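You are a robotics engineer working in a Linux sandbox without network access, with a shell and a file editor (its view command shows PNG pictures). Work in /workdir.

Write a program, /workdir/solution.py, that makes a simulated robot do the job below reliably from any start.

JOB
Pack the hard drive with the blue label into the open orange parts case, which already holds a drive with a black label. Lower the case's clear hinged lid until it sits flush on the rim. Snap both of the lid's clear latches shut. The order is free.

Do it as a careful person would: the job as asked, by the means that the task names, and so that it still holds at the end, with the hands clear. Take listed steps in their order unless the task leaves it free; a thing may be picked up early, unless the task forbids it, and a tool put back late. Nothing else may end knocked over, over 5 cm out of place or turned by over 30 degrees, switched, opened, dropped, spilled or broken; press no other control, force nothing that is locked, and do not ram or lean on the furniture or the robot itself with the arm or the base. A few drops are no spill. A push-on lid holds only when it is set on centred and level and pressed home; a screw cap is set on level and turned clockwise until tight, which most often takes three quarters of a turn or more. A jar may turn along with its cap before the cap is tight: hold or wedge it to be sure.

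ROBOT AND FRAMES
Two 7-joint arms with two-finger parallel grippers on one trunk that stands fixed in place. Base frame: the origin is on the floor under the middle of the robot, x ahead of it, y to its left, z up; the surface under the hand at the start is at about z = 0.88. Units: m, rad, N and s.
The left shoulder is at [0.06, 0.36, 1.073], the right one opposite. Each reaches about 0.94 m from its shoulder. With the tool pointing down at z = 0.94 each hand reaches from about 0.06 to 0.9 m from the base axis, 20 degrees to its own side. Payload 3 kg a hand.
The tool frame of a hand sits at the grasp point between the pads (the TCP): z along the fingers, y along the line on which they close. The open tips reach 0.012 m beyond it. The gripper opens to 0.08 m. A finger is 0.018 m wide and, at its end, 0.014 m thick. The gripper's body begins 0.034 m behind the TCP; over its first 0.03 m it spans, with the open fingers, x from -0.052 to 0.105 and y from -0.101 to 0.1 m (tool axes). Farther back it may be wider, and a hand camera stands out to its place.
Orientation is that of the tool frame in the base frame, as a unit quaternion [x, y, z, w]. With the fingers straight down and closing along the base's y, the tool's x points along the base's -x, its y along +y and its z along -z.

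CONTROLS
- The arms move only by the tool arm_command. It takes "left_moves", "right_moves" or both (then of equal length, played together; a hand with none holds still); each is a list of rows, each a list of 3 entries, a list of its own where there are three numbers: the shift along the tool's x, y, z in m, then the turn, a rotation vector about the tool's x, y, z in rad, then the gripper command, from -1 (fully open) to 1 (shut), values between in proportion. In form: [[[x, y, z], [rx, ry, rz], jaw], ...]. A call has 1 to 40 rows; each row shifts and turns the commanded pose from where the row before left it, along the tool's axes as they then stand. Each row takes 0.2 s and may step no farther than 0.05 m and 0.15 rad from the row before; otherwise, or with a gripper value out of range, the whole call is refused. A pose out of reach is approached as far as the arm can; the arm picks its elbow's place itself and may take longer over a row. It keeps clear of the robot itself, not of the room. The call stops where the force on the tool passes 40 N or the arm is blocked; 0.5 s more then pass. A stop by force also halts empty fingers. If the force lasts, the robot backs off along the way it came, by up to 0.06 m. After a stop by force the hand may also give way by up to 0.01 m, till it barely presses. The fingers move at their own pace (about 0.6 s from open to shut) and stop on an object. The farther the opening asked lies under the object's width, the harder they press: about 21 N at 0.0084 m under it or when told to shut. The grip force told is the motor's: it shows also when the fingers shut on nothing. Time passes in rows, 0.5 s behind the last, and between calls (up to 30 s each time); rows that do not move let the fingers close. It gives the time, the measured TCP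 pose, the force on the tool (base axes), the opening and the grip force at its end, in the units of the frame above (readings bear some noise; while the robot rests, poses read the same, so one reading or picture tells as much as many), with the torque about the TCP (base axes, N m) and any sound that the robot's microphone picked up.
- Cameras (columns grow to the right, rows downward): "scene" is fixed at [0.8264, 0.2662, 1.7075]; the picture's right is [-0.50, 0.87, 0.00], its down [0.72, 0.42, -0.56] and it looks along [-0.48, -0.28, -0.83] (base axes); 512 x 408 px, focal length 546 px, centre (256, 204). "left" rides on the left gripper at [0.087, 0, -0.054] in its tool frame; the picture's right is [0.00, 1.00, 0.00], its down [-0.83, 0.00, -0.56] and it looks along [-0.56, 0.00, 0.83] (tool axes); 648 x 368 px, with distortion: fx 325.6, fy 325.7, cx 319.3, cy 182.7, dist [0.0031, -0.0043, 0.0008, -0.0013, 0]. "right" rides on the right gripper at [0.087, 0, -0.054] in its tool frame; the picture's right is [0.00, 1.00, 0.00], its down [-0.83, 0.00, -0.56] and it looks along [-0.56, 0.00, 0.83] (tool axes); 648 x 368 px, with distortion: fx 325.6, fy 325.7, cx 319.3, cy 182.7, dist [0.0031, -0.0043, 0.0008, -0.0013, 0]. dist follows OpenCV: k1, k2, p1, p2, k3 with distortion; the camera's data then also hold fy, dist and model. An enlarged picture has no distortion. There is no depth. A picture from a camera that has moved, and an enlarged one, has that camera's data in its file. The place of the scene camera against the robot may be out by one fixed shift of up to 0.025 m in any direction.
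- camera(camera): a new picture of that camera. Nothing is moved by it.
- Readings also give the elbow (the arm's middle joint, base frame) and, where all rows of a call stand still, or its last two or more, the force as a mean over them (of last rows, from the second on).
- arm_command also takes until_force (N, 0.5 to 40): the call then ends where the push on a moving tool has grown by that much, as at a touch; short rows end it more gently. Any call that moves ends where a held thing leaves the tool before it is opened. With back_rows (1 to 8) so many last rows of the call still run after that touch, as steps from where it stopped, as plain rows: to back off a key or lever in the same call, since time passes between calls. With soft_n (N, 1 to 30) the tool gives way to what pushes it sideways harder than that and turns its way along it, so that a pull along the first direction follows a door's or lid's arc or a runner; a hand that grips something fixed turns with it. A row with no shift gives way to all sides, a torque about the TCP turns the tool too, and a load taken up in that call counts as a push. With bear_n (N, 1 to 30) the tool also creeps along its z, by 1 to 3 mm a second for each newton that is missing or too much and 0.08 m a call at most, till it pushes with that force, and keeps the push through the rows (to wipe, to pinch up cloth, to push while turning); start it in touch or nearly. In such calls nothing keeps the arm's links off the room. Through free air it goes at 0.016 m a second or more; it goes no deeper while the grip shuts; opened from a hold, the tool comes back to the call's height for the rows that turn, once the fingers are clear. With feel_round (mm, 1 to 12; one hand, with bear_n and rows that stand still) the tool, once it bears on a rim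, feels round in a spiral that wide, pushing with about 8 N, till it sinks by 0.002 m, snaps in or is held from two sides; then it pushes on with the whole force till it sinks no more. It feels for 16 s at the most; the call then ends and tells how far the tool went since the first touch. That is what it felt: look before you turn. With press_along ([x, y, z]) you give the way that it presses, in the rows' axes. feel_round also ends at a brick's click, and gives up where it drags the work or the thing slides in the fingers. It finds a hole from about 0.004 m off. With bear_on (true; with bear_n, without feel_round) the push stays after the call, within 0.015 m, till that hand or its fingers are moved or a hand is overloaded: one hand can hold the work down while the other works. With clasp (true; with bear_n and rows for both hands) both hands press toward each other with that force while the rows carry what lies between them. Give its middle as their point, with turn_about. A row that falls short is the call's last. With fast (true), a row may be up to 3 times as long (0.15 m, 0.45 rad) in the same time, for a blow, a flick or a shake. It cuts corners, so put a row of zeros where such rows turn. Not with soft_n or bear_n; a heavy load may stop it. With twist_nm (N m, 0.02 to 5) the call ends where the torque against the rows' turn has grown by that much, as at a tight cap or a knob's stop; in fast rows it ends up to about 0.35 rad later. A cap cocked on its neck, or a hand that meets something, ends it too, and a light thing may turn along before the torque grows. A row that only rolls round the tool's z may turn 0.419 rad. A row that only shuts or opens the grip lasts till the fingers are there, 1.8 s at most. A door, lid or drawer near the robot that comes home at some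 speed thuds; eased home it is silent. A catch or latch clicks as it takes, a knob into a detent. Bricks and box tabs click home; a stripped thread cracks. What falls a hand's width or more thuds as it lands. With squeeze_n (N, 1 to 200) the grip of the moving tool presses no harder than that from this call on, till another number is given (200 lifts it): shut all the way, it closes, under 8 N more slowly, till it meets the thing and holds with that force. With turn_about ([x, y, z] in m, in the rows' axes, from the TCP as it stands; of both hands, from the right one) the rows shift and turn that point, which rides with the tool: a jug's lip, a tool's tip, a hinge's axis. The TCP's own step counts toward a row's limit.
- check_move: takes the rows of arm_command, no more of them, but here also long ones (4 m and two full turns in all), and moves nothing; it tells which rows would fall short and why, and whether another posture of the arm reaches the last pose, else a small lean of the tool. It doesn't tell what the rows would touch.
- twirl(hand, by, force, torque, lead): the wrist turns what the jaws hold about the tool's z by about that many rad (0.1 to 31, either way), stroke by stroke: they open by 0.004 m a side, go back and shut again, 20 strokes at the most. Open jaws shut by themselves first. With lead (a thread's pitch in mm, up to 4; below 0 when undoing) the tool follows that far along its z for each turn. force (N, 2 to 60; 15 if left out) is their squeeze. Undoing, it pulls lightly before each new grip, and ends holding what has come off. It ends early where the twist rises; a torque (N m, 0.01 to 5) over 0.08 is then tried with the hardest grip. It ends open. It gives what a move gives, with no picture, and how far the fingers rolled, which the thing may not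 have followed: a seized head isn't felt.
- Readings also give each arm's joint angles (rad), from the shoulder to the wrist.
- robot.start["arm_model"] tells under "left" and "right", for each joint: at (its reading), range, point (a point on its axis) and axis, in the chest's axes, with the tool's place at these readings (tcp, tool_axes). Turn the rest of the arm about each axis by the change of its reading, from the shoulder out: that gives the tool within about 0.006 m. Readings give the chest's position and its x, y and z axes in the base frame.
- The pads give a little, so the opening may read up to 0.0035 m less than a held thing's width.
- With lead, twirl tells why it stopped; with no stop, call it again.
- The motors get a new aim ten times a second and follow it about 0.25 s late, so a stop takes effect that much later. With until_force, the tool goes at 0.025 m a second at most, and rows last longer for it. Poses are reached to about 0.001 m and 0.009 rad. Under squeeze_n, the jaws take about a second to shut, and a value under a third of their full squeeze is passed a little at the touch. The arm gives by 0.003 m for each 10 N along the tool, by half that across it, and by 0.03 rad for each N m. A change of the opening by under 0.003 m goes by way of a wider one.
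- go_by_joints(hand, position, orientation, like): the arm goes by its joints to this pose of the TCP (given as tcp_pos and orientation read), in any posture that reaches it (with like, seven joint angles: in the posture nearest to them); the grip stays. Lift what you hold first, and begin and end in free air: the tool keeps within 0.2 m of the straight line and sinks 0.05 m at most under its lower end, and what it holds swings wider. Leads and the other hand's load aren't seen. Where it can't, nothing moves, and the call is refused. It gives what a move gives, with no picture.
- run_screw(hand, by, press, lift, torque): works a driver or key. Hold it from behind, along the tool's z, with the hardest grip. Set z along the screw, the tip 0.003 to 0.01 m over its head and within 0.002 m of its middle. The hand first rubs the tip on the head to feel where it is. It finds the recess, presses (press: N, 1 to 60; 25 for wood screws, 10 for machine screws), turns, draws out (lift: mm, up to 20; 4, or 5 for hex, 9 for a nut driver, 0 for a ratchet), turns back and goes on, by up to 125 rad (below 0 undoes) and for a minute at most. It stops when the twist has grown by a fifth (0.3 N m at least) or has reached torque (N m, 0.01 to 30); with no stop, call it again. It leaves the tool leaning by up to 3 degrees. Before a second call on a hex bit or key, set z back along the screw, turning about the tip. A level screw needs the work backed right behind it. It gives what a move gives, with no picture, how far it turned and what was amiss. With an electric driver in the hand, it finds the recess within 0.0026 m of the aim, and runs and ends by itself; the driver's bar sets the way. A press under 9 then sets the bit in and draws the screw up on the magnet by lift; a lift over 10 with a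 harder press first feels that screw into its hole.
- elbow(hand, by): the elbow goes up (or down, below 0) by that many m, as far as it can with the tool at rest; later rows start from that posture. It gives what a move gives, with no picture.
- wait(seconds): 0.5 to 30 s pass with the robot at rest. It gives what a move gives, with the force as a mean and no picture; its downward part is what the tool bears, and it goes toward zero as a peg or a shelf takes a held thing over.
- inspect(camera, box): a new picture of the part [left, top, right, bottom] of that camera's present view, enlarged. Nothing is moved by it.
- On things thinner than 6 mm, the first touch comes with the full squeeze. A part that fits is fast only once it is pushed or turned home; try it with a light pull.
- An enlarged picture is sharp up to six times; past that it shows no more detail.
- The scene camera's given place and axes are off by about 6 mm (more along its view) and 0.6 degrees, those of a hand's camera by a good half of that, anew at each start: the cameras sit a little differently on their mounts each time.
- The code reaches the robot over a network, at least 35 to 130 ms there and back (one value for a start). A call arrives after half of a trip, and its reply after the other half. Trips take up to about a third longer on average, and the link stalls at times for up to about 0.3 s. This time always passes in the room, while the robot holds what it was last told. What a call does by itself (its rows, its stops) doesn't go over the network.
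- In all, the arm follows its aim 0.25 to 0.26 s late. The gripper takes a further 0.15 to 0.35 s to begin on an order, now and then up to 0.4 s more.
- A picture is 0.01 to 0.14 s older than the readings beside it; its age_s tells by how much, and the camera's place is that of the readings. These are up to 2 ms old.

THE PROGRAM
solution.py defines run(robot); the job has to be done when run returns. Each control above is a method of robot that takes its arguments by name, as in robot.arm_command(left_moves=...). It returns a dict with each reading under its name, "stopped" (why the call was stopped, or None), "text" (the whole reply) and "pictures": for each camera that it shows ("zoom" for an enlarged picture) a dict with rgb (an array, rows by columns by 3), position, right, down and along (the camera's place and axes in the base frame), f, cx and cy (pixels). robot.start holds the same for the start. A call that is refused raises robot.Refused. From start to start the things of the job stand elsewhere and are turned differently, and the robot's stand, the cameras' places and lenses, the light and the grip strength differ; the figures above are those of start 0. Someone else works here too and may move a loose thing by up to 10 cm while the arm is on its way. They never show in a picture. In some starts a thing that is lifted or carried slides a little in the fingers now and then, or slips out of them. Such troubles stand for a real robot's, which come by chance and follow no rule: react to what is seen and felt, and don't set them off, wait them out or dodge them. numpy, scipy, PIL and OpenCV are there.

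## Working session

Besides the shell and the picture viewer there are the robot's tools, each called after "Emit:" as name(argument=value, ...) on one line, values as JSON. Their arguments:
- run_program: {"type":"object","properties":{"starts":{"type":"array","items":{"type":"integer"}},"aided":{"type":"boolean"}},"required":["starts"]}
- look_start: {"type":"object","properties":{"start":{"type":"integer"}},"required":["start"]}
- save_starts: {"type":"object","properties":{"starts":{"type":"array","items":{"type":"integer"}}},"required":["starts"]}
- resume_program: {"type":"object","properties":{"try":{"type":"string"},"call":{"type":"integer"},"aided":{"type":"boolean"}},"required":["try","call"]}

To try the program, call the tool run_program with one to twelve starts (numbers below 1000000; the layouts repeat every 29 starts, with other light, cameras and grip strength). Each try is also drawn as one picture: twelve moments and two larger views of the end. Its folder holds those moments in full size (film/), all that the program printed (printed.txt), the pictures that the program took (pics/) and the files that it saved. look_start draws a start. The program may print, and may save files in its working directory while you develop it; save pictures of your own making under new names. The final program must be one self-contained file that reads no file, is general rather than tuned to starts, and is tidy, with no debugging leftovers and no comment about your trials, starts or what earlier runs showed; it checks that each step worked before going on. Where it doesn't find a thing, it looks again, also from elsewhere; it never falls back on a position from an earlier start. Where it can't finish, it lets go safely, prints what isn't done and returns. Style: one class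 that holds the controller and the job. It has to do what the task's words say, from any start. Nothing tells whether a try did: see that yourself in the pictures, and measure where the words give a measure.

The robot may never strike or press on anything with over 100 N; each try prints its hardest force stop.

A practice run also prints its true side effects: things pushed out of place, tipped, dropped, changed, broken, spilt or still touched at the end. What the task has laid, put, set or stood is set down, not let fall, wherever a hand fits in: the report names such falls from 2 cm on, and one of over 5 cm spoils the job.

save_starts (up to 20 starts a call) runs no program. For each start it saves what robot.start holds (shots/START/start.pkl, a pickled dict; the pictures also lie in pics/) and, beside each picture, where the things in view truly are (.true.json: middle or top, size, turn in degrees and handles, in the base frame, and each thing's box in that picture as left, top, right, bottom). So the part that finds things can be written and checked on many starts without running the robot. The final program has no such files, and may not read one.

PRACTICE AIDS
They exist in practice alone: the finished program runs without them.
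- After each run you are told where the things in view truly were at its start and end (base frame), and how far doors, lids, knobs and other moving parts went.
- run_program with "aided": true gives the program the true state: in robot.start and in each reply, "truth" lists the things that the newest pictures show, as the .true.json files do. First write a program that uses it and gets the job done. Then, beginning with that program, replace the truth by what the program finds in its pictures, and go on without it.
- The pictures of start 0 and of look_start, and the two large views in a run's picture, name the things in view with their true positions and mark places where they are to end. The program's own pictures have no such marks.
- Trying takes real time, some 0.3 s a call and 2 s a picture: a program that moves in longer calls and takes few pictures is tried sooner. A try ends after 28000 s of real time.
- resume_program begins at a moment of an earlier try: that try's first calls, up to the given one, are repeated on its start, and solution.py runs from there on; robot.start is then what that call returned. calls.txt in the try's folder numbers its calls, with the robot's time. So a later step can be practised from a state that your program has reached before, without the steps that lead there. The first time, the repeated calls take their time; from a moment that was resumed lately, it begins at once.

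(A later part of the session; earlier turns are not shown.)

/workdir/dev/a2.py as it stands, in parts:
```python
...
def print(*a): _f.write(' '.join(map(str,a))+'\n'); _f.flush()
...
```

```bash
cd /workdir && cat dev/p1.py dev/p2.py > solution.py && awk 'length>100{print FILENAME":"FNR": "length": "$0}' dev/p1.py dev/p2.py; python -m pyflakes solution.py 2>&1 | head; python - <<'E'
import ast,re
s=open('/workdir/solution.py').read(); t=ast.parse(s)
names=[n.name for n in ast.walk(t) if isinstance(n,ast.FunctionDef)]+[x.id for n in t.body if isinstance(n,ast.Assign) for tg in n.targets for x in ast.walk(tg) if isinstance(x,ast.Name)]
print('unused',[n for n in names if len(re.findall(r'\b'+n+r'\b',s))<2])
print(re.findall(r'open\(|print\(|truth|pickle',s))
E
```

```text
dev/p1.py:450: 103:     """Fits a shape's pose to its edges in the views and, as far as it is in doubt, the camera's mount.
dev/p1.py:489: 101:     """How well the lid's panels show where they would be with the lid that far open, from 0 to 1."""
dev/p1.py:496: 101:     orange = np.array([sample(view, "orange", project(view, place(case, points))) for view in views])
dev/p1.py:517: 103:     """Rough poses of a drive for each blue quadrangle that could be its label on or near the bench."""
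dev/p1.py:557: 104:     inner, outer = (np.log(sample(view, "rgb", project(view, place(case, points + way * normals))) + 30)
dev/p2.py:47: 105:             [step[:3, 3].tolist(), Rotation.from_matrix(step[:3, :3]).as_rotvec().tolist(), self.arm.jaw]
dev/p2.py:79: 103:         """Goes to the goal and that much lower, until it feels something. Gives its height over it."""
dev/p2.py:81: 101:         self.play(line(self.arm.aim, near) + line(near, raised(goal, -beyond), 0.002), until_force=4)
dev/p2.py:105: 105:         """Lifts the hand straight up and sets it upright, by the joints if the wrist has turned over."""
dev/p2.py:181: 104:             found = max(fits, key=lambda one: one.shares.mean() + lid_shows(views, one.frame, LID_OPEN))
dev/p2.py:256: 103:         entry, hover = (over_case(self.case, self.stack_x, y, RIM_Z + 0.013) for y in (-0.012, -0.003))
dev/p2.py:267: 104:             yield SimpleNamespace(arm=arm, yaw=yaw, start=stops[0], descent=descent, way=way, cost=cost)
dev/p2.py:335: 106:         """Centres the drive over the case, as it now sits in the fingers, and lowers it till it rests."""
dev/p2.py:376: 106:             degrees = max(range(0, LID_OPEN + 1, 4), key=lambda angle: lid_shows(views, self.case, angle))
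dev/p2.py:380: 104:         """Takes the arm that suits the lid best. Gives the latch and the hand's side to lower it by."""
dev/p2.py:389: 103:         for arm, x, side in sorted(product(self.arms.values(), (-LATCH_X, LATCH_X), (0, 1)), key=cost):
dev/p2.py:392: 103:             if self.reachable(self.route(way[0]) + way) and (degrees < LID_OPEN or self.follow_case()):
dev/p2.py:431: 103:         return min((0, 1), key=lambda side: abs(winding(self.arm, on_latch(self.case, 0, side, 0, 0))))
dev/p2.py:471: 114:         fold = line(self.arm.aim, at(-0.012, -0.017), 0.004) + line(at(-0.012, -0.019), at(-0.002, -0.019), 0.002)
dev/p2.py:478: 101:         self.play(line(self.arm.aim, at(-0.012, -0.019)) + line(at(-0.012, -0.019), at(-0.02, 0.03)))
python3.13: No module named pyflakes
unused ['__init__']
['print(', 'print(']
```

```bash
cd /workdir && wc -l dev/p1.py dev/p2.py solution.py && cat dev/p1.py
```

```text
  562 dev/p1.py
  483 dev/p2.py
 1045 solution.py
 2090 total
"""Packs the blue-labelled drive into the parts case, lowers the lid and snaps its latches.

Poses are 4 x 4 matrices. The frames of the case and of the drive lie in the middle of their
undersides, x along their length; the case's y points from the latches to the hinge.
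"""
from contextlib import suppress
from itertools import chain, product
from types import SimpleNamespace

import cv2
import numpy as np
from scipy.linalg import block_diag
from scipy.spatial.transform import Rotation

HANDS = ("left", "right")
UP = np.array([0.0, 0.0, 1.0])
BENCH_Z = 0.88
CRUISE_Z = BENCH_Z + 0.24  # the fingertips clear the open lid
PARK = np.array([0.24, 0.56, CRUISE_Z])  # the left hand's; the right one's is opposite
SURVEY = (("right", (0.52, -0.03)), ("right", (0.5, -0.3)), ("left", (0.5, 0.2)))
SURVEY_DISTANCE, VIEW_DISTANCE = 0.52, 0.33
MAX_ROWS = 40

# The hand and the arm.
DOWNWARD = np.diag([-1.0, 1.0, -1.0])
OPEN = 0.08
TIP = 0.012
FINGER = 0.014
CAMERA = np.array([0.087, 0.0, -0.054])
CAMERA_TILT = np.radians(34)
MOUNT_DOUBT = np.diag([0.003, 0.003, 0.007, 0.006, 0.006, 0.006])
UPPER_ARM, FOREARM, FOREARM_KINK = 0.327, 0.393, 0.21
WRIST_LENGTH, WRIST_OFFSET = 0.207, 0.088

# The drive and its grip.
DRIVE = np.array([0.100, 0.070, 0.0095])
LABEL_HALF = np.array([0.035, 0.026, 0.0])
LABEL_MIDDLE = np.array([0.006, 0.0, 0.009])
LEAN = np.radians(12)  # keeps the hand's body off the open lid
GRASP_Z = 0.014  # the TCP's height when the leaning fingertips touch down

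# The case.
RIM_HALF = np.array([0.0984, 0.0543, 0.0])
RIM_Z = 0.0455
STACK_Z = 0.0135  # the top of the drive that is already in it
HINGE = np.array([0.0, 0.0585, 0.050])
LID_TOP_Z = 0.055
LID_OPEN = 92  # degrees
LATCH_X = 0.061
LATCH_PIVOT = np.array([0.0, -0.0605, 0.052])
LATCH_REACH = 0.143  # from the hinge to the tip of an open latch
LATCH_LEAN = np.radians(25)
FORK = 0.04  # the opening with which the fingers straddle the lid
CASE_BOXES = np.array([[(-0.105, -0.062, 0), (0.105, -0.054, 0.046)],
                       [(-0.105, -0.062, 0), (-0.096, 0.062, 0.046)],
                       [(0.096, -0.062, 0), (0.105, 0.062, 0.046)],
                       [(-0.105, 0.055, 0), (0.105, 0.072, 0.168)],
                       [(-0.082, 0.055, 0), (0.082, 0.068, 0.194)]])

# How far a fit may shift and turn a thing in its own frame.
LEVEL = (0.02, 0.02, 0.001, 0.0, 0.0, 0.2)
ANYHOW = (0.02, 0.02, 0.02, 0.4, 0.4, 0.2)
IN_HAND = (0.005, 0.002, 0.006, 0.05, 0.15, 0.03)
AJAR = (0.002, 0.002, 0.004, 0.05, 0.0, 0.0)


# Geometry

def pose(position=(0, 0, 0), turn=(0, 0, 0)):
    frame = np.eye(4)
    frame[:3, :3] = Rotation.from_rotvec(turn).as_matrix()
    frame[:3, 3] = position
    return frame


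def tool_pose(position, yaw, lean=0.0):
    """Fingers down. At yaw 0 the camera is on the robot's side; the hand leans to that side."""
    frame = pose(position, yaw * UP) @ pose(turn=(0, -lean, 0))
    frame[:3, :3] = frame[:3, :3] @ DOWNWARD
    return frame


def gaze(target, yaw, tilt, distance):
    """The tool pose from which the hand's camera sees the target a little above the fingers."""
    frame = tool_pose((0, 0, 0), yaw, tilt - CAMERA_TILT)
    sight = CAMERA_TILT - 0.08
    frame[:3, 3] = target - distance * frame[:3, :3] @ (-np.sin(sight), 0, np.cos(sight))
    return frame @ pose(-CAMERA)


def raised(frame, by):
    return pose(UP * by) @ frame


def at_height(frame, z):
    return raised(frame, z - frame[2, 3])


def place(frame, points):
    return np.asarray(points) @ frame[:3, :3].T + frame[:3, 3]


def relative(frame, points):
    return (np.asarray(points) - frame[:3, 3]) @ frame[:3, :3]


def apart(one, other):
    return np.linalg.norm(one[:3, 3] - other[:3, 3])


def level_unit(vector):
    return vector * (1, 1, 0) / (np.linalg.norm(vector[:2]) + 1e-9)


def wrap(angle):
    return (angle + np.pi) % (2 * np.pi) - np.pi


def heading(frame):
    return np.arctan2(frame[1, 0], frame[0, 0])


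def yaw_and_lean(tool):
    turn = Rotation.from_matrix(tool[:3, :3] @ DOWNWARD)
    _, _, z, w = turn.as_quat()
    yaw = wrap(2 * np.arctan2(z, w))
    return yaw, (Rotation.from_rotvec(-yaw * UP) * turn).as_rotvec()


def yaw_of(tool):
    return yaw_and_lean(tool)[0]


def upright(tool, z):
    return tool_pose((tool[0, 3], tool[1, 3], z), yaw_of(tool))


def line(start, goal, step=0.035, turn=None):
    """Tool poses, one a row, on the straight way to the goal, turning by that much in yaw."""
    (yaw, lean), (goal_yaw, goal_lean) = yaw_and_lean(start), yaw_and_lean(goal)
    turn = wrap(goal_yaw - yaw) if turn is None else turn
    swing = abs(turn) + np.linalg.norm(goal_lean - lean)
    count = int(max(apart(start, goal) / step, swing / 0.14)) + 1
    return [pose(start[:3, 3] * (1 - t) + goal[:3, 3] * t, (yaw + t * turn) * UP)
            @ pose(turn=lean * (1 - t) + goal_lean * t) @ tool_pose((0, 0, 0), 0)
            for t in np.arange(1, count + 1) / count]


def block(low, high, pitch=0.012):
    """Points on the faces of a box."""
    axes = [np.linspace(a, b, int(np.ceil((b - a) / pitch)) + 1) for a, b in zip(low, high)]
    grid = np.stack(np.meshgrid(*axes), -1).reshape(-1, 3)
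    return grid[(np.isclose(grid, low) | np.isclose(grid, high)).any(1)]


HAND_POINTS = np.vstack([
    block((-0.018, -0.101, -0.045), (0.018, 0.101, -0.032)),
    block((-0.032, -0.104, -0.107), (0.032, 0.104, -0.06), 0.02),
    block((-0.046, -0.06, -0.25), (0.07, 0.06, -0.107), 0.025),
    block((-0.052, -0.018, -0.08), (-0.025, 0.018, -0.043)),
    block((0.03, -0.014, -0.09), (0.107, 0.014, -0.046)),
    *[block((-0.01, 0.04, -0.032), (0.01, 0.065, -0.015)) * (1, side, 1) for side in (1, -1)],
    *[block((-0.009, 0.04, -0.015), (0.009, 0.054, TIP)) * (1, side, 1) for side in (1, -1)]])
DRIVE_POINTS = block(-DRIVE * (0.5, 0.5, 0), DRIVE * (0.5, 0.5, 1))


def lift_needed(case, points, margin):
    """How far the points must rise to pass over the open case with that margin."""
    local = relative(case, points)[:, None]
    gap = np.maximum(CASE_BOXES[:, 0] - local, local - CASE_BOXES[:, 1])
    over = np.linalg.norm(np.maximum(gap[..., :2], 0), axis=2) < margin
    return np.max((CASE_BOXES[:, 1, 2] + margin - local[..., 2])[over], initial=0.0)


def over_opening(case, points, slack=0.0):
    return bool((np.abs(relative(case, points))[..., :2] < RIM_HALF[:2] + slack).all())


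def is_clear(case, tools):
    """Whether the open hand keeps off the case and the bench in all these poses."""
    points = np.vstack([place(tool, HAND_POINTS) for tool in tools])
    return lift_needed(case, points, 0.003) == 0 and points[:, 2].min() > BENCH_Z - 0.004


def is_packed(case, drive):
    points = place(drive, DRIVE_POINTS)
    return over_opening(case, points, 0.004) and points[:, 2].max() < BENCH_Z + RIM_Z - 0.003


# The arms' reach

def facing(arm, point):
    return np.arctan2(point[1] - arm.shoulder[1], point[0] - arm.shoulder[0])


def winding(arm, tool):
    """About how far from the middle of its range the wrist is rolled in this pose."""
    wrist = tool[:3, 3] - WRIST_LENGTH * tool[:3, 2]
    return wrap(arm.sense * (yaw_of(tool) - facing(arm, wrist)) - arm.mid_roll)


def turn_between(arm, start, goal, wound):
    """The turn in yaw that keeps the wrist within its range, when it starts out wound so far."""
    wound += wrap(winding(arm, start) - wound)
    turn = wrap(yaw_of(goal) - yaw_of(start))
    whole_turns = round((arm.sense * (winding(arm, goal) - wound) - turn) / (2 * np.pi))
    return turn + 2 * np.pi * whole_turns


def strain(arm, tools):
    """How near the poses take the arm to one of its limits; 1 is about at it."""
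    worst = 0.0
    for tool in tools:
        fingers = tool[:3, 2]
        wrist = tool[:3, 3] - WRIST_LENGTH * fingers - arm.shoulder
        outward = wrist - (wrist @ fingers) * fingers
        wrist -= WRIST_OFFSET * outward / np.linalg.norm(outward)
        span, level = np.linalg.norm(wrist), np.linalg.norm(wrist[:2])
        cosine = (span ** 2 + FOREARM ** 2 - UPPER_ARM ** 2) / (2 * span * FOREARM)
        forearm = np.arctan2(wrist[2], level) - np.arccos(min(cosine, 1)) - FOREARM_KINK
        bend = forearm - np.arctan2(fingers[2], fingers[:2] @ wrist[:2] / level)
        stretched, folded = (span - 0.55) / 0.145, (0.33 - span) / 0.12
        straight_wrist, wound_up = (0.8 - bend) / 1.1, (abs(winding(arm, tool)) - 1.9) / 0.8
        worst = max(worst, stretched, folded, straight_wrist, wound_up)
    return worst


# The hand's ways

def approach(drive, yaw):
    """Stops on the way down to the drive, from which its label shows. The last is the grasp."""
    flip = np.pi * (np.cos(heading(drive) - yaw) < 0)
    stops = [drive @ tool_pose(UP * z, flip, LEAN) for z in (0.11, 0.045, GRASP_Z)]
    return [tool_pose((*drive[:2, 3], CRUISE_Z), yaw_of(stops[0]), -0.15)] + stops


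def over_case(case, x, y, z):
    """The tool pose that holds the drive across the case, its underside's middle at this place."""
    return case @ tool_pose((x, y, z + GRASP_Z), np.pi / 2, LEAN)


def carry_ways(case, grasp, held, goal, turn):
    """Ways from the grasp to the goal, round or over the open lid, each as low as it can be."""
    points = np.vstack([HAND_POINTS, place(held, DRIVE_POINTS)])
    end = at_height(goal, grasp[2, 3])
    nearest, farthest = min(grasp[0, 3], goal[0, 3]) - 0.03, max(grasp[0, 3], goal[0, 3] + 0.08)
    vias = [place(case, (radius * np.cos(angle), radius * np.sin(angle) - 0.02, 0))
            for radius in (0.11, 0.18, 0.25) for angle in np.arange(-5, 1) * np.pi / 5]
    vias = [via for via in vias if nearest <= via[0] <= farthest] + [(grasp + end)[:3, 3] / 2]
    for via, (before, after) in product(vias, ((0.5, 0.5), (1, 1), (0, 1))):
        arrival, departure = (tool_pose((*via[:2], grasp[2, 3]), yaw_of(grasp) + share * turn, LEAN)
                              for share in (before, after))
        flat = ([grasp] + line(grasp, arrival, 0.025, before * turn)
                + line(arrival, departure, 0.025, (after - before) * turn)
                + line(departure, end, 0.025, (1 - after) * turn))
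        lifts = np.array([lift_needed(case, place(tool, points), 0.012) for tool in flat])
        rows = np.arange(len(flat))
        ramps = 0.025 * np.maximum(abs(rows[:, None] - rows) - 1, 0)
        way = [raised(tool, max(lift, 0.03)) for tool, lift in zip(flat, (lifts - ramps).max(1))]
        yield line(grasp, way[0], 0.015) + way[1:] + line(way[-1], goal, 0.015)


def effort(arm, way):
    """Low, short ways that keep the arm well within its limits take the least."""
    return max(tool[2, 3] for tool in way) + 0.002 * len(way) + 0.4 * strain(arm, way) ** 6


def push_in(drive, seat):
    """A fingertip's start behind a drive on the rim, and the shift that pushes it off, downhill."""
    middle = drive[:3, 3]
    way = level_unit(drive[:3, 2] if drive[2, 2] < 0.98 else seat - middle)
    start = middle - way * (((middle - place(drive, DRIVE_POINTS)) @ way).max() + 0.025)
    start[2] = BENCH_Z + RIM_Z + 0.004
    return start, way * (abs((seat - middle) @ way) + 0.02)


def pull_away(case, drive, home):
    """A fingertip's start on the drive, and a shift that takes it off the case and toward home."""
    xs = drive[0, 3], home[0, 3]
    shifts = [pose(turn=angle * UP)[:3, 0] * 0.07 for angle in np.arange(12) * np.pi / 6]
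    shifts = [shift for shift in shifts if min(xs) - 0.001 < xs[0] + shift[0] < max(xs) + 0.04]
    start = place(drive, UP * DRIVE[2] / 2) + 0.02 * level_unit(drive[:3, 3] - place(case, HINGE))
    return start, min(shifts, key=lambda shift: apart(pose(shift) @ drive, home)
                      - 3 * min(apart(pose(shift) @ drive, case), 0.25))


def pokes(case, start, shift):
    """Poses of shut fingers at the start that can make the shift with the hand off the case."""
    body = HAND_POINTS[HAND_POINTS[:, 2] < -0.03]
    for lean, yaw in product((0.0, 0.3), heading(case) + np.arange(8) * np.pi / 4):
        poke = tool_pose(start, yaw, lean) @ pose(-TIP * UP)
        way = [poke] + line(poke, pose(shift) @ poke, 0.01)
        if not any(lift_needed(case, place(tool, body), 0.003) for tool in way):
            yield poke


def leaning(case, point, side, lean, across=0.0, along=0.0):
    """The fingers close from front to back and lean in from the case's front; the spot on them
    that lies so far backward and so far along them from the TCP is at the point."""
    tilted = case @ pose(point, (lean, 0, 0)) @ pose((0, -across, along))
    return tilted @ tool_pose((0, 0, 0), side * np.pi)


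def fork(case, degrees, x, side):
    """Parted fingers astride the lid: the back one pushes it until it tips, then the front one
    bears it by its latch."""
    lid = lid_at(np.eye(4), degrees)
    lean = np.radians(np.interp(degrees, (10, 30, 70, LID_OPEN), (35, 15, 15, 0)))
    push = leaning(case, place(lid, HINGE + (x, -0.107, 0.004)), side, lean, FORK / 2, TIP)
    bear = leaning(case, place(lid, HINGE + (x, -LATCH_REACH, -0.004)), side, lean, -FORK / 2)
    share = np.interp(degrees, (22, 32), (1, 0))
    return share * bear + (1 - share) * push


def on_latch(case, x, side, inward, up):
    """Shut fingers whose back edge is so far in and up from the pivot of a latch."""
    return leaning(case, LATCH_PIVOT + (x, inward, up), side, LATCH_LEAN, FINGER, TIP)


# Vision

def outline(middle, half, corner, pitch=0.004):
    """Points on the straight parts of a level rectangle's sides, and their outward normals."""
    points, normals = [], []
    for normal in np.array([(1.0, 0, 0), (-1, 0, 0), (0, 1, 0), (0, -1, 0)]):
        along = np.cross(UP, normal)
        reach = abs(along @ half) - corner
        for t in np.linspace(-reach, reach, int(2 * reach / pitch) + 1):
            points.append(middle + normal * half + t * along)
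            normals.append(normal)
    return np.array(points), np.array(normals)


def shape(edge, fill, *outlines):
    """An outline across which a view's edge image falls and its fill image goes from 1 to 0."""
    points, normals = (np.vstack(parts) for parts in zip(*outlines))
    return SimpleNamespace(edge=edge, fill=fill, points=points, normals=normals)


RIM = shape("warmth", "orange", outline(UP * RIM_Z, RIM_HALF, 0.018))
LABEL = shape("coolness", "blue", outline(LABEL_MIDDLE, LABEL_HALF, 0.004, 0.003))
LID_PANELS = shape("darkness", "shade",
                   outline((-0.0415, 0, LID_TOP_Z), (0.0525, 0.042, 0), 0.009),
                   outline((0.0645, 0, LID_TOP_Z), (0.0245, 0.042, 0), 0.009))


def view_of(picture, mount):
    """A picture's camera, corrected by its mount's error, and the images in which things show."""
    frame = np.eye(4)
    frame[:3] = np.column_stack([picture[key] for key in ("right", "down", "along", "position")])
    lens = np.array([[picture["f"], 0, picture["cx"]],
                     [0, picture.get("fy", picture["f"]), picture["cy"]], [0, 0, 1]], float)
    rgb = cv2.GaussianBlur(np.asarray(picture["rgb"], np.float32), (0, 0), 0.7)
    red, green, blue = cv2.split(rgb)
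    darkness = -np.log(green + 10)
    images = {"rgb": rgb, "warmth": (red - blue) / 255, "coolness": (blue - red) / 255,
              "darkness": darkness,
              "orange": np.clip(((red - green) / (red + 10) - 0.28) / 0.16, 0, 1),
              "blue": np.clip(((blue - red) / (blue + 10) - 0.18) / 0.16, 0, 1),
              "shade": np.clip(0.5 + 15 * (darkness - cv2.GaussianBlur(darkness, (0, 0), 5)), 0, 1)}
    return SimpleNamespace(frame=frame @ mount, lens=lens, images=images,
                           dist=np.array(picture.get("dist", np.zeros(5)), float))


def project(view, points, correction=np.eye(4)):
    local = relative(view.frame @ correction, points)
    x, y = np.moveaxis(np.clip(local[..., :2] / np.maximum(local[..., 2:], 1e-3), -2, 2), -1, 0)
    k1, k2, p1, p2, k3 = view.dist
    square = x * x + y * y
    radial = 1 + square * (k1 + square * (k2 + square * k3))
    bent = np.stack([x * radial + 2 * p1 * x * y + p2 * (square + 2 * x * x),
                     y * radial + 2 * p2 * x * y + p1 * (square + 2 * y * y)], -1)
    return bent * np.diag(view.lens)[:2] + view.lens[:2, 2]


def sample(view, image, pixels):
    """An image's values at a list or grid of pixels; NaN outside the picture."""
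    grid = np.array(pixels, np.float32, ndmin=3)
    values = cv2.remap(view.images[image], grid, None, cv2.INTER_LINEAR,
                       borderMode=cv2.BORDER_CONSTANT, borderValue=(np.nan,) * 3)
    return values if np.ndim(pixels) == 3 else values[0]


def colour(view, frame, points):
    return np.median(sample(view, "rgb", project(view, place(frame, points))), axis=0)


def patch(xs, ys, z):
    grid = np.meshgrid(np.linspace(*xs, 9), np.linspace(*ys, 9), [z])
    return np.stack(grid, -1).reshape(-1, 3)


def behind_lid(view, case, points):
    """Which points of the case the open lid hides."""
    eye = relative(case, view.frame[:3, 3])
    hidden = (points[:, 1] > 0.05) & (eye[1] > 0.045)
    for y in (0.057, 0.072):
        share = (y - points[:, 1]) / (eye[1] - points[:, 1] + 1e-9)
        crossing = points + share[:, None] * (eye - points)
        hidden |= (share > 0) & (crossing[:, 2] < 0.196) & (abs(crossing[:, 0]) < 0.11)
    return hidden


def search(views, thing, middle, extent, yaws, pitch=0.003):
    """The best match of a level shape within the extent round the middle: (score, frame)."""
    xs, ys = (np.arange(c - e, c + e, pitch) for c, e in zip(middle, extent))
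    grid = np.stack(np.meshgrid(xs, ys, [BENCH_Z + thing.points[0, 2]], indexing="ij"), -1)[:, :, 0]
    tops = np.array([sample(view, thing.fill, project(view, grid)) for view in views])
    top = (np.nansum(tops, 0) / np.maximum(np.isfinite(tops).sum(0), 1)).astype(np.float32)
    radius = int(np.linalg.norm(thing.points[:, :2], axis=1).max() / pitch) + 3
    matches = []
    for yaw in yaws:
        kernel = np.zeros((2 * radius + 1,) * 2, np.float32)
        for side in (-1, 1):
            ring = place(pose(turn=yaw * UP), thing.points + 0.004 * side * thing.normals)
            cells = np.round(ring[:, :2] / pitch).astype(int) + radius
            np.add.at(kernel, tuple(cells.T), -side / len(ring))
        scores = cv2.filter2D(top, -1, kernel, borderType=cv2.BORDER_REPLICATE)
        row, column = np.unravel_index(scores.argmax(), scores.shape)
        matches.append((scores[row, column], xs[row], ys[column], yaw))
    score, x, y, yaw = max(matches)
    return score, pose((x, y, BENCH_Z), yaw * UP)


def trace(view, thing, frame, correction, reach):
    """Looks for the shape's edge within reach (m) of where each of its points should show."""
    pixels, ahead, outside = (project(view, place(frame, thing.points + 1e-3 * way), correction)
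                              for way in (0, np.cross(UP, thing.normals), thing.normals))
    across = (ahead - pixels)[:, ::-1] * (1, -1)
    across *= np.sign((across * (outside - pixels)).sum(1, keepdims=True))
    across /= np.linalg.norm(across, axis=1, keepdims=True) + 1e-9
    scale = view.lens[0, 0] / max(apart(view.frame, frame), 0.05)
    steps = np.arange(-reach * scale - 2.5, reach * scale + 2.5, 0.5)
    profile = sample(view, thing.edge, pixels[:, None] + steps[:, None] * across[:, None])
    fall = np.nan_to_num(profile[:, :-4] - profile[:, 4:])
    peak = np.clip(fall.argmax(1), 1, fall.shape[1] - 2)
    before, at, after = (fall[np.arange(len(peak)), peak + k] for k in (-1, 0, 1))
    refinement = np.clip((before - after) / np.minimum(before - 2 * at + after, -1e-6), -1, 1)
    found = pixels + (steps[peak + 2] + 0.25 * refinement)[:, None] * across
    inner, outer = (sample(view, thing.fill, found + side * across) for side in (-2.8, 2.8))
    visible = np.isfinite(sample(view, thing.edge, pixels))
    if thing is RIM:
        visible &= ~behind_lid(view, frame, thing.points)
    good = visible & (at > 0.04) & (inner > 0.5) & (outer < 0.5)
    return SimpleNamespace(view=view, points=thing.points[good], found=found[good],
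                           across=across[good], visible=visible.sum(), noise=0.4 + 0.0004 * scale)


def fit(views, thing, frame, freedom, reach, doubt=np.zeros((6, 6))):
    """Fits a shape's pose to its edges in the views and, as far as it is in doubt, the camera's mount.

    The result's shares tell for each view how much of the visible outline lies on an edge.
    """
    basis = block_diag(np.diag(freedom), doubt, 0.5)
    values = np.zeros(13)

    def unpack(values):
        x = basis @ values
        return frame @ pose(x[:3], x[3:6]), pose(x[6:9], x[9:12]), x[12]

    def misfits(values):
        moved, correction, bleed = unpack(values)
        return [(((project(t.view, place(moved, t.points), correction) - t.found) * t.across).sum(1)
                 - bleed) / t.noise for t in traces]

    for span in (reach, reach / 2, 0.001, 0.001):
        traces = [trace(view, thing, *unpack(values)[:2], span) for view in views]
        errors = np.concatenate(misfits(values))
        slopes = np.column_stack([(np.concatenate(misfits(values + 1e-3 * unit)) - errors) / 1e-3
                                  for unit in np.eye(13)])
        for width in (1 + 500 * span, 1 + 150 * span, 1):
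            weights = 0.25 / (1 + (errors / width) ** 2)
            information = slopes.T @ (slopes * weights[:, None]) + np.eye(13)
            change = np.linalg.solve(information, slopes.T @ (weights * errors) + values)
            values, errors = values - change, errors - slopes @ change
    moved, correction, _ = unpack(values)
    shares = [(abs(e) < 1.5).sum() / max(t.visible, len(thing.points) / 3)
              for e, t in zip(misfits(values), traces)]
    covariance = (basis @ np.linalg.inv(information) @ basis.T)[6:12, 6:12]
    return SimpleNamespace(frame=moved, shares=np.array(shares), correction=correction,
                           doubt=np.linalg.cholesky(covariance + 1e-10 * np.eye(6)))


def lid_at(case, degrees):
    return case @ pose(HINGE, (-np.radians(degrees), 0, 0)) @ pose(-HINGE)


def lid_shows(views, case, degrees):
    """How well the lid's panels show where they would be with the lid that far open, from 0 to 1."""
    return fit(views, LID_PANELS, lid_at(case, degrees), AJAR, 0.005, MOUNT_DOUBT).shares.mean()


def stack_x(views, case):
    """Where along the case a second drive rests well on the one that is in it."""
    points = patch((-0.08, 0.08), (-0.02, 0.02), STACK_Z)
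    orange = np.array([sample(view, "orange", project(view, place(case, points))) for view in views])
    covered = 1 - np.nan_to_num(orange).max(0)
    return 0.5 * (covered @ points[:, 0]) / max(covered.sum(), 1)


def with_right_end(views, drive):
    """The label lies off the drive's middle: of the two drives that would carry it, the one whose
    nearer end shows as a sharp edge."""
    strip = patch(DRIVE[0] / 2 + np.array([-0.003, 0.003]), (-0.022, 0.022), DRIVE[2])

    def sharpness(view, frame):
        colours = sample(view, "rgb", project(view, place(frame, strip))).reshape(9, 9, 3)
        profile = np.median(np.log(colours + 30), axis=0)
        return np.linalg.norm(profile[3:] - profile[:-3], axis=1).max()

    other = drive @ pose((2 * LABEL_MIDDLE[0], 0, 0), np.pi * UP)
    votes = [sharpness(view, other) - sharpness(view, drive) for view in views]
    return other if np.nansum(votes) > 0 else drive


def label_poses(view):
    """Rough poses of a drive for each blue quadrangle that could be its label on or near the bench."""
    corners = LABEL_HALF * [(1, 1, 0), (1, -1, 0), (-1, -1, 0), (-1, 1, 0)]
    mask = cv2.morphologyEx(np.uint8(view.images["blue"] > 0.5), cv2.MORPH_CLOSE, np.ones((3, 3)))
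    for contour in cv2.findContours(mask, cv2.RETR_EXTERNAL, cv2.CHAIN_APPROX_SIMPLE)[0]:
        hull = cv2.convexHull(contour)
        quadrangle = cv2.approxPolyDP(hull, 0.04 * cv2.arcLength(hull, True), True)
        if cv2.contourArea(hull) < 300 or len(quadrangle) != 4:
            continue
        for first in (0, 1):
            pixels = np.roll(quadrangle, first, axis=0).astype(float)
            _, turns, shifts, _ = cv2.solvePnPGeneric(corners, pixels, view.lens, view.dist,
                                                      flags=cv2.SOLVEPNP_IPPE)
            for turn, shift in zip(turns, shifts):
                label = view.frame @ pose(shift.ravel(), turn.ravel())
                if label[2, 2] > 0.3 and -0.08 < label[2, 3] - BENCH_Z < 0.1:
                    yield label


def drive_in(view, case):
    """The pose of the blue-labelled drive in a view, or None. A level pose is preferred."""
    eye = view.frame[:3, 3]
    best, best_score = None, 0.75
    for label in label_poses(view):
        sight = (label[:3, 3] - eye) / (label[2, 3] - eye[2])
        on_bench, on_stack = (eye + sight * (BENCH_Z + z + LABEL_MIDDLE[2] - eye[2])
                              for z in (0, STACK_Z))
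        level = pose(on_stack if over_opening(case, on_stack) else on_bench, heading(label) * UP)
        for guess, freedom, handicap in ((level, LEVEL, 0.0), (label, ANYHOW, 0.1)):
            found = fit([view], LABEL, guess @ pose(-LABEL_MIDDLE), freedom, 0.005)
            margin = colour(view, found.frame, LABEL.points + 0.005 * LABEL.normals)
            metal = np.ptp(margin) < 0.36 * margin.max()
            score = found.shares[0] - handicap
            if metal and score > best_score and -0.01 < found.frame[2, 3] - BENCH_Z < 0.07:
                best, best_score = found.frame, score
    return None if best is None else with_right_end([view], best)


def latch_sticks_out(view, case, x):
    """Whether all three free sides of an open latch show in front of the shut lid."""
    points, normals = outline((x, -0.073, LATCH_PIVOT[2]), (0.0155, 0.0125, 0), 0.005, 0.001)
    inner, outer = (np.log(sample(view, "rgb", project(view, place(case, points + way * normals))) + 30)
                    for way in (-0.003, 0.003))
    sides = normals[:, 0] > 0.5, normals[:, 0] < -0.5, normals[:, 1] < -0.5
    return all(np.linalg.norm(np.median((inner - outer)[side], axis=0)) > 0.08 for side in sides)
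```

```bash
cd /workdir && cat -n dev/p2.py | sed -n 1,300p
```

```text
     1	class Job:
     2	    """Works with one arm at a time while the other is parked."""
     3	
     4	    def __init__(self, robot):
     5	        self.robot = robot
     6	        self.state = robot.start
     7	        self.arms = {hand: self.describe(hand) for hand in HANDS}
     8	        self.arm = self.arms["left"]
     9	        self.case = None
    10	        self.stack_x = 0.0
    11	        self.drive = None  # where the drive was last seen or let go
    12	        self.held = None  # the drive's pose in the tool's frame, while it is gripped
    13	
    14	    def run(self):
    15	        steps = [("pack the drive", self.pack_drive), ("lower the lid", self.close_lid),
    16	                 ("snap the latches", self.snap_latches)]
    17	        for index, (_, step) in enumerate(steps):
    18	            try:
    19	                step()
    20	            except (RuntimeError, self.robot.Refused) as reason:
    21	                print(f"Not done: {', '.join(name for name, _ in steps[index:])} ({reason}).")
    22	                with suppress(RuntimeError, self.robot.Refused):
    23	                    self.let_go()
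    24	                return
    25	        print("The drive is packed, the lid is flush and both latches are shut.")
    26	
    27	    # The controller
    28	
    29	    def describe(self, hand):
    30	        model = self.state["arm_model"][hand]
    31	        return SimpleNamespace(
    32	            name=hand, aim=self.measured(hand), jaw=-1.0, rest=model["at"],
    33	            shoulder=np.add(self.state["chest position"], model["point"][0]),
    34	            sense=np.sign(model["axis"][6][2]), mid_roll=np.mean(model["range"][6]),
    35	            mount=np.eye(4), doubt=MOUNT_DOUBT, calibrated=False)
    36	
    37	    def reading(self, name, hand=None):
    38	        return self.state[f"{hand or self.arm.name}_{name}"]
    39	
    40	    def measured(self, hand=None):
    41	        turn = Rotation.from_quat(self.reading("orientation", hand))
    42	        return pose(self.reading("tcp_pos", hand), turn.as_rotvec())
    43	
    44	    def rows(self, way):
    45	        steps = [np.linalg.inv(last) @ tool for last, tool in zip([self.arm.aim] + way, way)]
    46	        return {f"{self.arm.name}_moves": [
    47	            [step[:3, 3].tolist(), Rotation.from_matrix(step[:3, :3]).as_rotvec().tolist(), self.arm.jaw]
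    48	            for step in steps]}
    49	
    50	    def reachable(self, way):
    51	        stride = len(way) // MAX_ROWS + 1
    52	        return "short" not in self.robot.check_move(**self.rows(way[::-stride][::-1]))["text"]
    53	
    54	    def play(self, way, **options):
    55	        """Moves the tool through the poses; False if it was stopped or fell short."""
    56	        for first in range(0, len(way), MAX_ROWS):
    57	            part = way[first:first + MAX_ROWS]
    58	            self.state = self.robot.arm_command(**self.rows(part), **options)
    59	            if self.state["stopped"] or "out of reach" in self.state["text"]:
    60	                self.arm.aim = self.measured()
    61	                return False
    62	            self.arm.aim = part[-1]
    63	        return True
    64	
    65	    def move(self, goal, step=0.035, **options):
    66	        return self.play(line(self.arm.aim, goal, step), **options)
    67	
    68	    def settle(self):
    69	        """Takes up what the arm rests short of its aim."""
    70	        aim = self.arm.aim
    71	        for _ in range(3):
    72	            error = (self.measured() - aim)[:3, 3]
    73	            if np.linalg.norm(error) < 0.001:
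    74	                return
    75	            self.arm.aim = pose(0.6 * error) @ aim
    76	            self.play([aim])
    77	
    78	    def touch(self, goal, beyond):
    79	        """Goes to the goal and that much lower, until it feels something. Gives its height over it."""
    80	        near = raised(goal, 0.006)
    81	        self.play(line(self.arm.aim, near) + line(near, raised(goal, -beyond), 0.002), until_force=4)
    82	        return self.measured()[2, 3] - goal[2, 3]
    83	
    84	    def grip(self, opening):
    85	        self.arm.jaw = 1 - 2 * opening / OPEN
    86	        self.play([self.arm.aim])
    87	
    88	    def holds_drive(self):
    89	        return self.held is not None and abs(self.reading("opening") - DRIVE[1]) < 0.006
    90	
    91	    def route(self, goal):
    92	        """The way to the goal over everything on the bench."""
    93	        start = self.arm.aim
    94	        z = max(CRUISE_Z, min(start[2, 3], goal[2, 3]))
    95	        up, over = (upright(tool, z) if tool[2, 3] < z - 0.003 else at_height(tool, z)
    96	                    for tool in (start, goal))
    97	        turn = turn_between(self.arm, up, over, self.reading("joint angles")[6] - self.arm.mid_roll)
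    98	        return line(start, up) + line(up, over, 0.045, turn) + line(over, goal)
    99	
   100	    def fly(self, goal):
   101	        way = self.route(goal)
   102	        return self.reachable(way) and self.play(way)
   103	
   104	    def rise(self):
   105	        """Lifts the hand straight up and sets it upright, by the joints if the wrist has turned over."""
   106	        goal = upright(self.arm.aim, max(self.arm.aim[2, 3], CRUISE_Z))
   107	        self.move(at_height(self.arm.aim, goal[2, 3]))
   108	        if self.reachable(line(self.arm.aim, goal)):
   109	            self.move(goal)
   110	            return
   111	        with suppress(self.robot.Refused):
   112	            self.state = self.robot.go_by_joints(
   113	                hand=self.arm.name, position=goal[:3, 3].tolist(), like=self.arm.rest,
   114	                orientation=Rotation.from_matrix(goal[:3, :3]).as_quat().tolist())
   115	            self.arm.aim = self.measured()
   116	
   117	    def use(self, arm):
   118	        if arm is not self.arm:
   119	            if not self.fly(tool_pose(PARK * (1, np.sign(self.arm.shoulder[1]), 1), 0)):
   120	                raise RuntimeError(f"the {self.arm.name} arm can't be parked")
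   121	            self.arm = arm
   122	
   123	    def release(self):
   124	        self.drive, self.held = self.measured() @ self.held, None
   125	        self.grip(DRIVE[1] + 0.008)
   126	        self.move(raised(self.arm.aim, 0.05), 0.02)
   127	
   128	    def let_go(self):
   129	        """Sets down whatever the hand still holds, and lifts it clear."""
   130	        if self.holds_drive():
   131	            self.touch(at_height(self.arm.aim, BENCH_Z + GRASP_Z), 0.005)
   132	        if self.held is not None:
   133	            self.release()
   134	        self.rise()
   135	        self.grip(OPEN)
   136	
   137	    # Looking
   138	
   139	    def look(self):
   140	        picture = self.robot.camera(camera=self.arm.name)["pictures"][self.arm.name]
   141	        return view_of(picture, self.arm.mount)
   142	
   143	    def views(self, spot, yaws=None, distance=VIEW_DISTANCE):
   144	        """Looks at the spot from one side after another, as far as the arm gets there."""
   145	        if yaws is None:
   146	            yaws = facing(self.arm, spot) + self.arm.sense * np.array([0, 1.4, -1.4, -2.8])
   147	        for yaw in yaws:
   148	            if any(self.fly(gaze(spot, yaw, tilt, distance * share))
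   149	                   for share, tilt in product((1, 0.82), (0.4, 0.25, 0.55, 0.1))):
   150	                yield self.look()
   151	
   152	    def survey(self):
   153	        """Wide views of one part of the bench after another."""
   154	        for hand, spot in SURVEY:
   155	            self.use(self.arms[hand])
   156	            yield from self.views(np.array([*spot, BENCH_Z]), (0.0, 0.7, -0.7), SURVEY_DISTANCE)
   157	
   158	    def find_case(self):
   159	        for view in self.survey():
   160	            score, rough = search([view], RIM, (0.52, 0), (0.35, 0.6), np.arange(0, np.pi, 0.06))
   161	            if score < 0.25:
   162	                continue
   163	            self.drive = drive_in(view, rough) if self.drive is None else self.drive
   164	            things = [thing for thing in (rough, self.drive) if thing is not None]
   165	            self.use(min(self.arms.values(), key=lambda arm: max(
   166	                apart(pose(arm.shoulder), thing) for thing in things)))
   167	            if self.measure_case(rough):
   168	                return
   169	        raise RuntimeError("the case was not found")
   170	
   171	    def measure_case(self, rough):
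   172	        """Measures the open case and the camera's mount together, from views all round the case."""
   173	        views = list(self.views(place(rough, UP * RIM_Z)))
   174	        if len(views) < 2:
   175	            return False
   176	        _, rough = search(views, RIM, rough[:2, 3], (0.15, 0.15), np.arange(0, np.pi, 0.06))
   177	        rough = fit(views, RIM, rough, LEVEL, 0.01, self.arm.doubt).frame
   178	        fits = [fit(views, RIM, rough @ pose(turn=turn * UP), LEVEL, 0.003, self.arm.doubt)
   179	                for turn in (0, np.pi)]
   180	        if self.case is None:
   181	            found = max(fits, key=lambda one: one.shares.mean() + lid_shows(views, one.frame, LID_OPEN))
   182	            self.stack_x = stack_x(views, found.frame)
   183	        else:
   184	            found = max(fits, key=lambda one: one.frame[:3, 0] @ self.case[:3, 0])
   185	        if found.shares.min() < 0.5:
   186	            return False
   187	        self.case = found.frame
   188	        self.adjust_mount(found)
   189	        self.arm.calibrated = True
   190	        return True
   191	
   192	    def adjust_mount(self, found):
   193	        self.arm.mount, self.arm.doubt = self.arm.mount @ found.correction, found.doubt
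   194	
   195	    def follow_case(self):
   196	        """Brings the open case's pose up to date; False if it isn't seen."""
   197	        if self.arm.calibrated:
   198	            for view in self.views(place(self.case, UP * RIM_Z), [heading(self.case) + np.pi / 2]):
   199	                found = fit([view], RIM, self.case, LEVEL, 0.008)
   200	                if found.shares[0] > 0.7:
   201	                    self.case = found.frame
   202	                    return True
   203	        return self.measure_case(self.case)
   204	
   205	    def find_drive(self):
   206	        """Looks for the drive where it last was, then all over the bench."""
   207	        nearby = []
   208	        if self.drive is not None:
   209	            spot = at_height(self.drive, BENCH_Z + RIM_Z)[:3, 3]
   210	            sides = heading(self.case) + np.array([0.5, 0, 1]) * np.pi
   211	            nearby = self.views(spot, sides if over_opening(self.case, spot, 0.03) else None)
   212	        for view in chain(nearby, self.survey()):
   213	            drive = drive_in(view, self.case)
   214	            if drive is not None:
   215	                self.drive = drive
   216	                return
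   217	        raise RuntimeError("the drive with the blue label was not found")
   218	
   219	    # The drive
   220	
   221	    def pack_drive(self):
   222	        self.find_case()
   223	        if self.drive is None:
   224	            self.find_drive()
   225	        home = self.drive
   226	        for _ in range(10):
   227	            set_in = self.move_drive(home)
   228	            self.let_go()
   229	            if not (set_in or self.follow_case()):
   230	                self.find_case()
   231	            self.find_drive()
   232	            if is_packed(self.case, self.drive):
   233	                return
   234	        raise RuntimeError("the drive would not go into the case")
   235	
   236	    def move_drive(self, home):
   237	        """Picks the drive up or, where it can't be gripped, slides it. True if it was set in."""
   238	        if over_opening(self.case, self.drive[:3, 3]):
   239	            self.slide(*push_in(self.drive, self.seat()))
   240	            return False
   241	        plan = self.choose_plan()
   242	        if plan is not None:
   243	            if not self.close_in(plan.yaw):
   244	                return False
   245	            if self.is_astride(plan.yaw):
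   246	                return self.grasp() and self.carry(plan.way)
   247	            self.let_go()
   248	        self.slide(*pull_away(self.case, self.drive, home), bear_n=5)
   249	        return False
   250	
   251	    def seat(self):
   252	        return place(self.case, (self.stack_x, 0, STACK_Z))
   253	
   254	    def plans(self):
   255	        """For each arm and each clear grasp, the best way of carrying the drive over the case."""
   256	        entry, hover = (over_case(self.case, self.stack_x, y, RIM_Z + 0.013) for y in (-0.012, -0.003))
   257	        for arm, yaw in product(self.arms.values(), heading(self.drive) + np.array([0, np.pi])):
   258	            stops = approach(self.drive, yaw)
   259	            descent = [tool for stop, after in zip(stops, stops[1:]) for tool in line(stop, after)]
   260	            if not is_clear(self.case, descent):
   261	                continue
   262	            grasp = stops[-1]
   263	            turn = turn_between(arm, grasp, entry, winding(arm, grasp))
   264	            ways = carry_ways(self.case, grasp, np.linalg.inv(grasp) @ self.drive, entry, turn)
   265	            way = min(ways, key=lambda way: effort(arm, way)) + [hover]
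   266	            cost = effort(arm, way) + 0.2 * strain(arm, stops) ** 6 + 0.03 * (arm is not self.arm)
   267	            yield SimpleNamespace(arm=arm, yaw=yaw, start=stops[0], descent=descent, way=way, cost=cost)
   268	
   269	    def choose_plan(self):
   270	        """The best plan that its arm can follow, with that arm in use; None if there is none."""
   271	        for plan in sorted(self.plans(), key=lambda plan: plan.cost):
   272	            self.use(plan.arm)
   273	            if ((self.arm.calibrated or self.measure_case(self.case))
   274	                    and self.reachable(self.route(plan.start) + plan.descent + plan.way)):
   275	                return plan
   276	        return None
   277	
   278	    def close_in(self, yaw):
   279	        """Brings the open fingers down round the drive, measuring it anew at each stop.
   280	
   281	        False as soon as the views disagree, as they do when the drive is moved.
   282	        """
   283	        planned = self.drive
   284	        if not self.fly(approach(planned, yaw)[0]):
   285	            return False
   286	        views = [self.look()]
   287	        seen = drive_in(views[0], self.case)
   288	        if seen is None or apart(seen, planned) > 0.02:
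   289	            return False
   290	        self.drive = seen
   291	        for stop in (1, 2, 3):
   292	            goal = approach(self.drive, yaw)[stop]
   293	            if stop == 3:
   294	                self.move(approach(self.drive, yaw)[2])
   295	                self.settle()
   296	                self.touch(goal, 0.002)
   297	            elif not self.move(goal):
   298	                return False
   299	            views.append(self.look())
   300	            fits = (fit(views, LABEL, self.drive, freedom, 0.008, self.arm.doubt)
```

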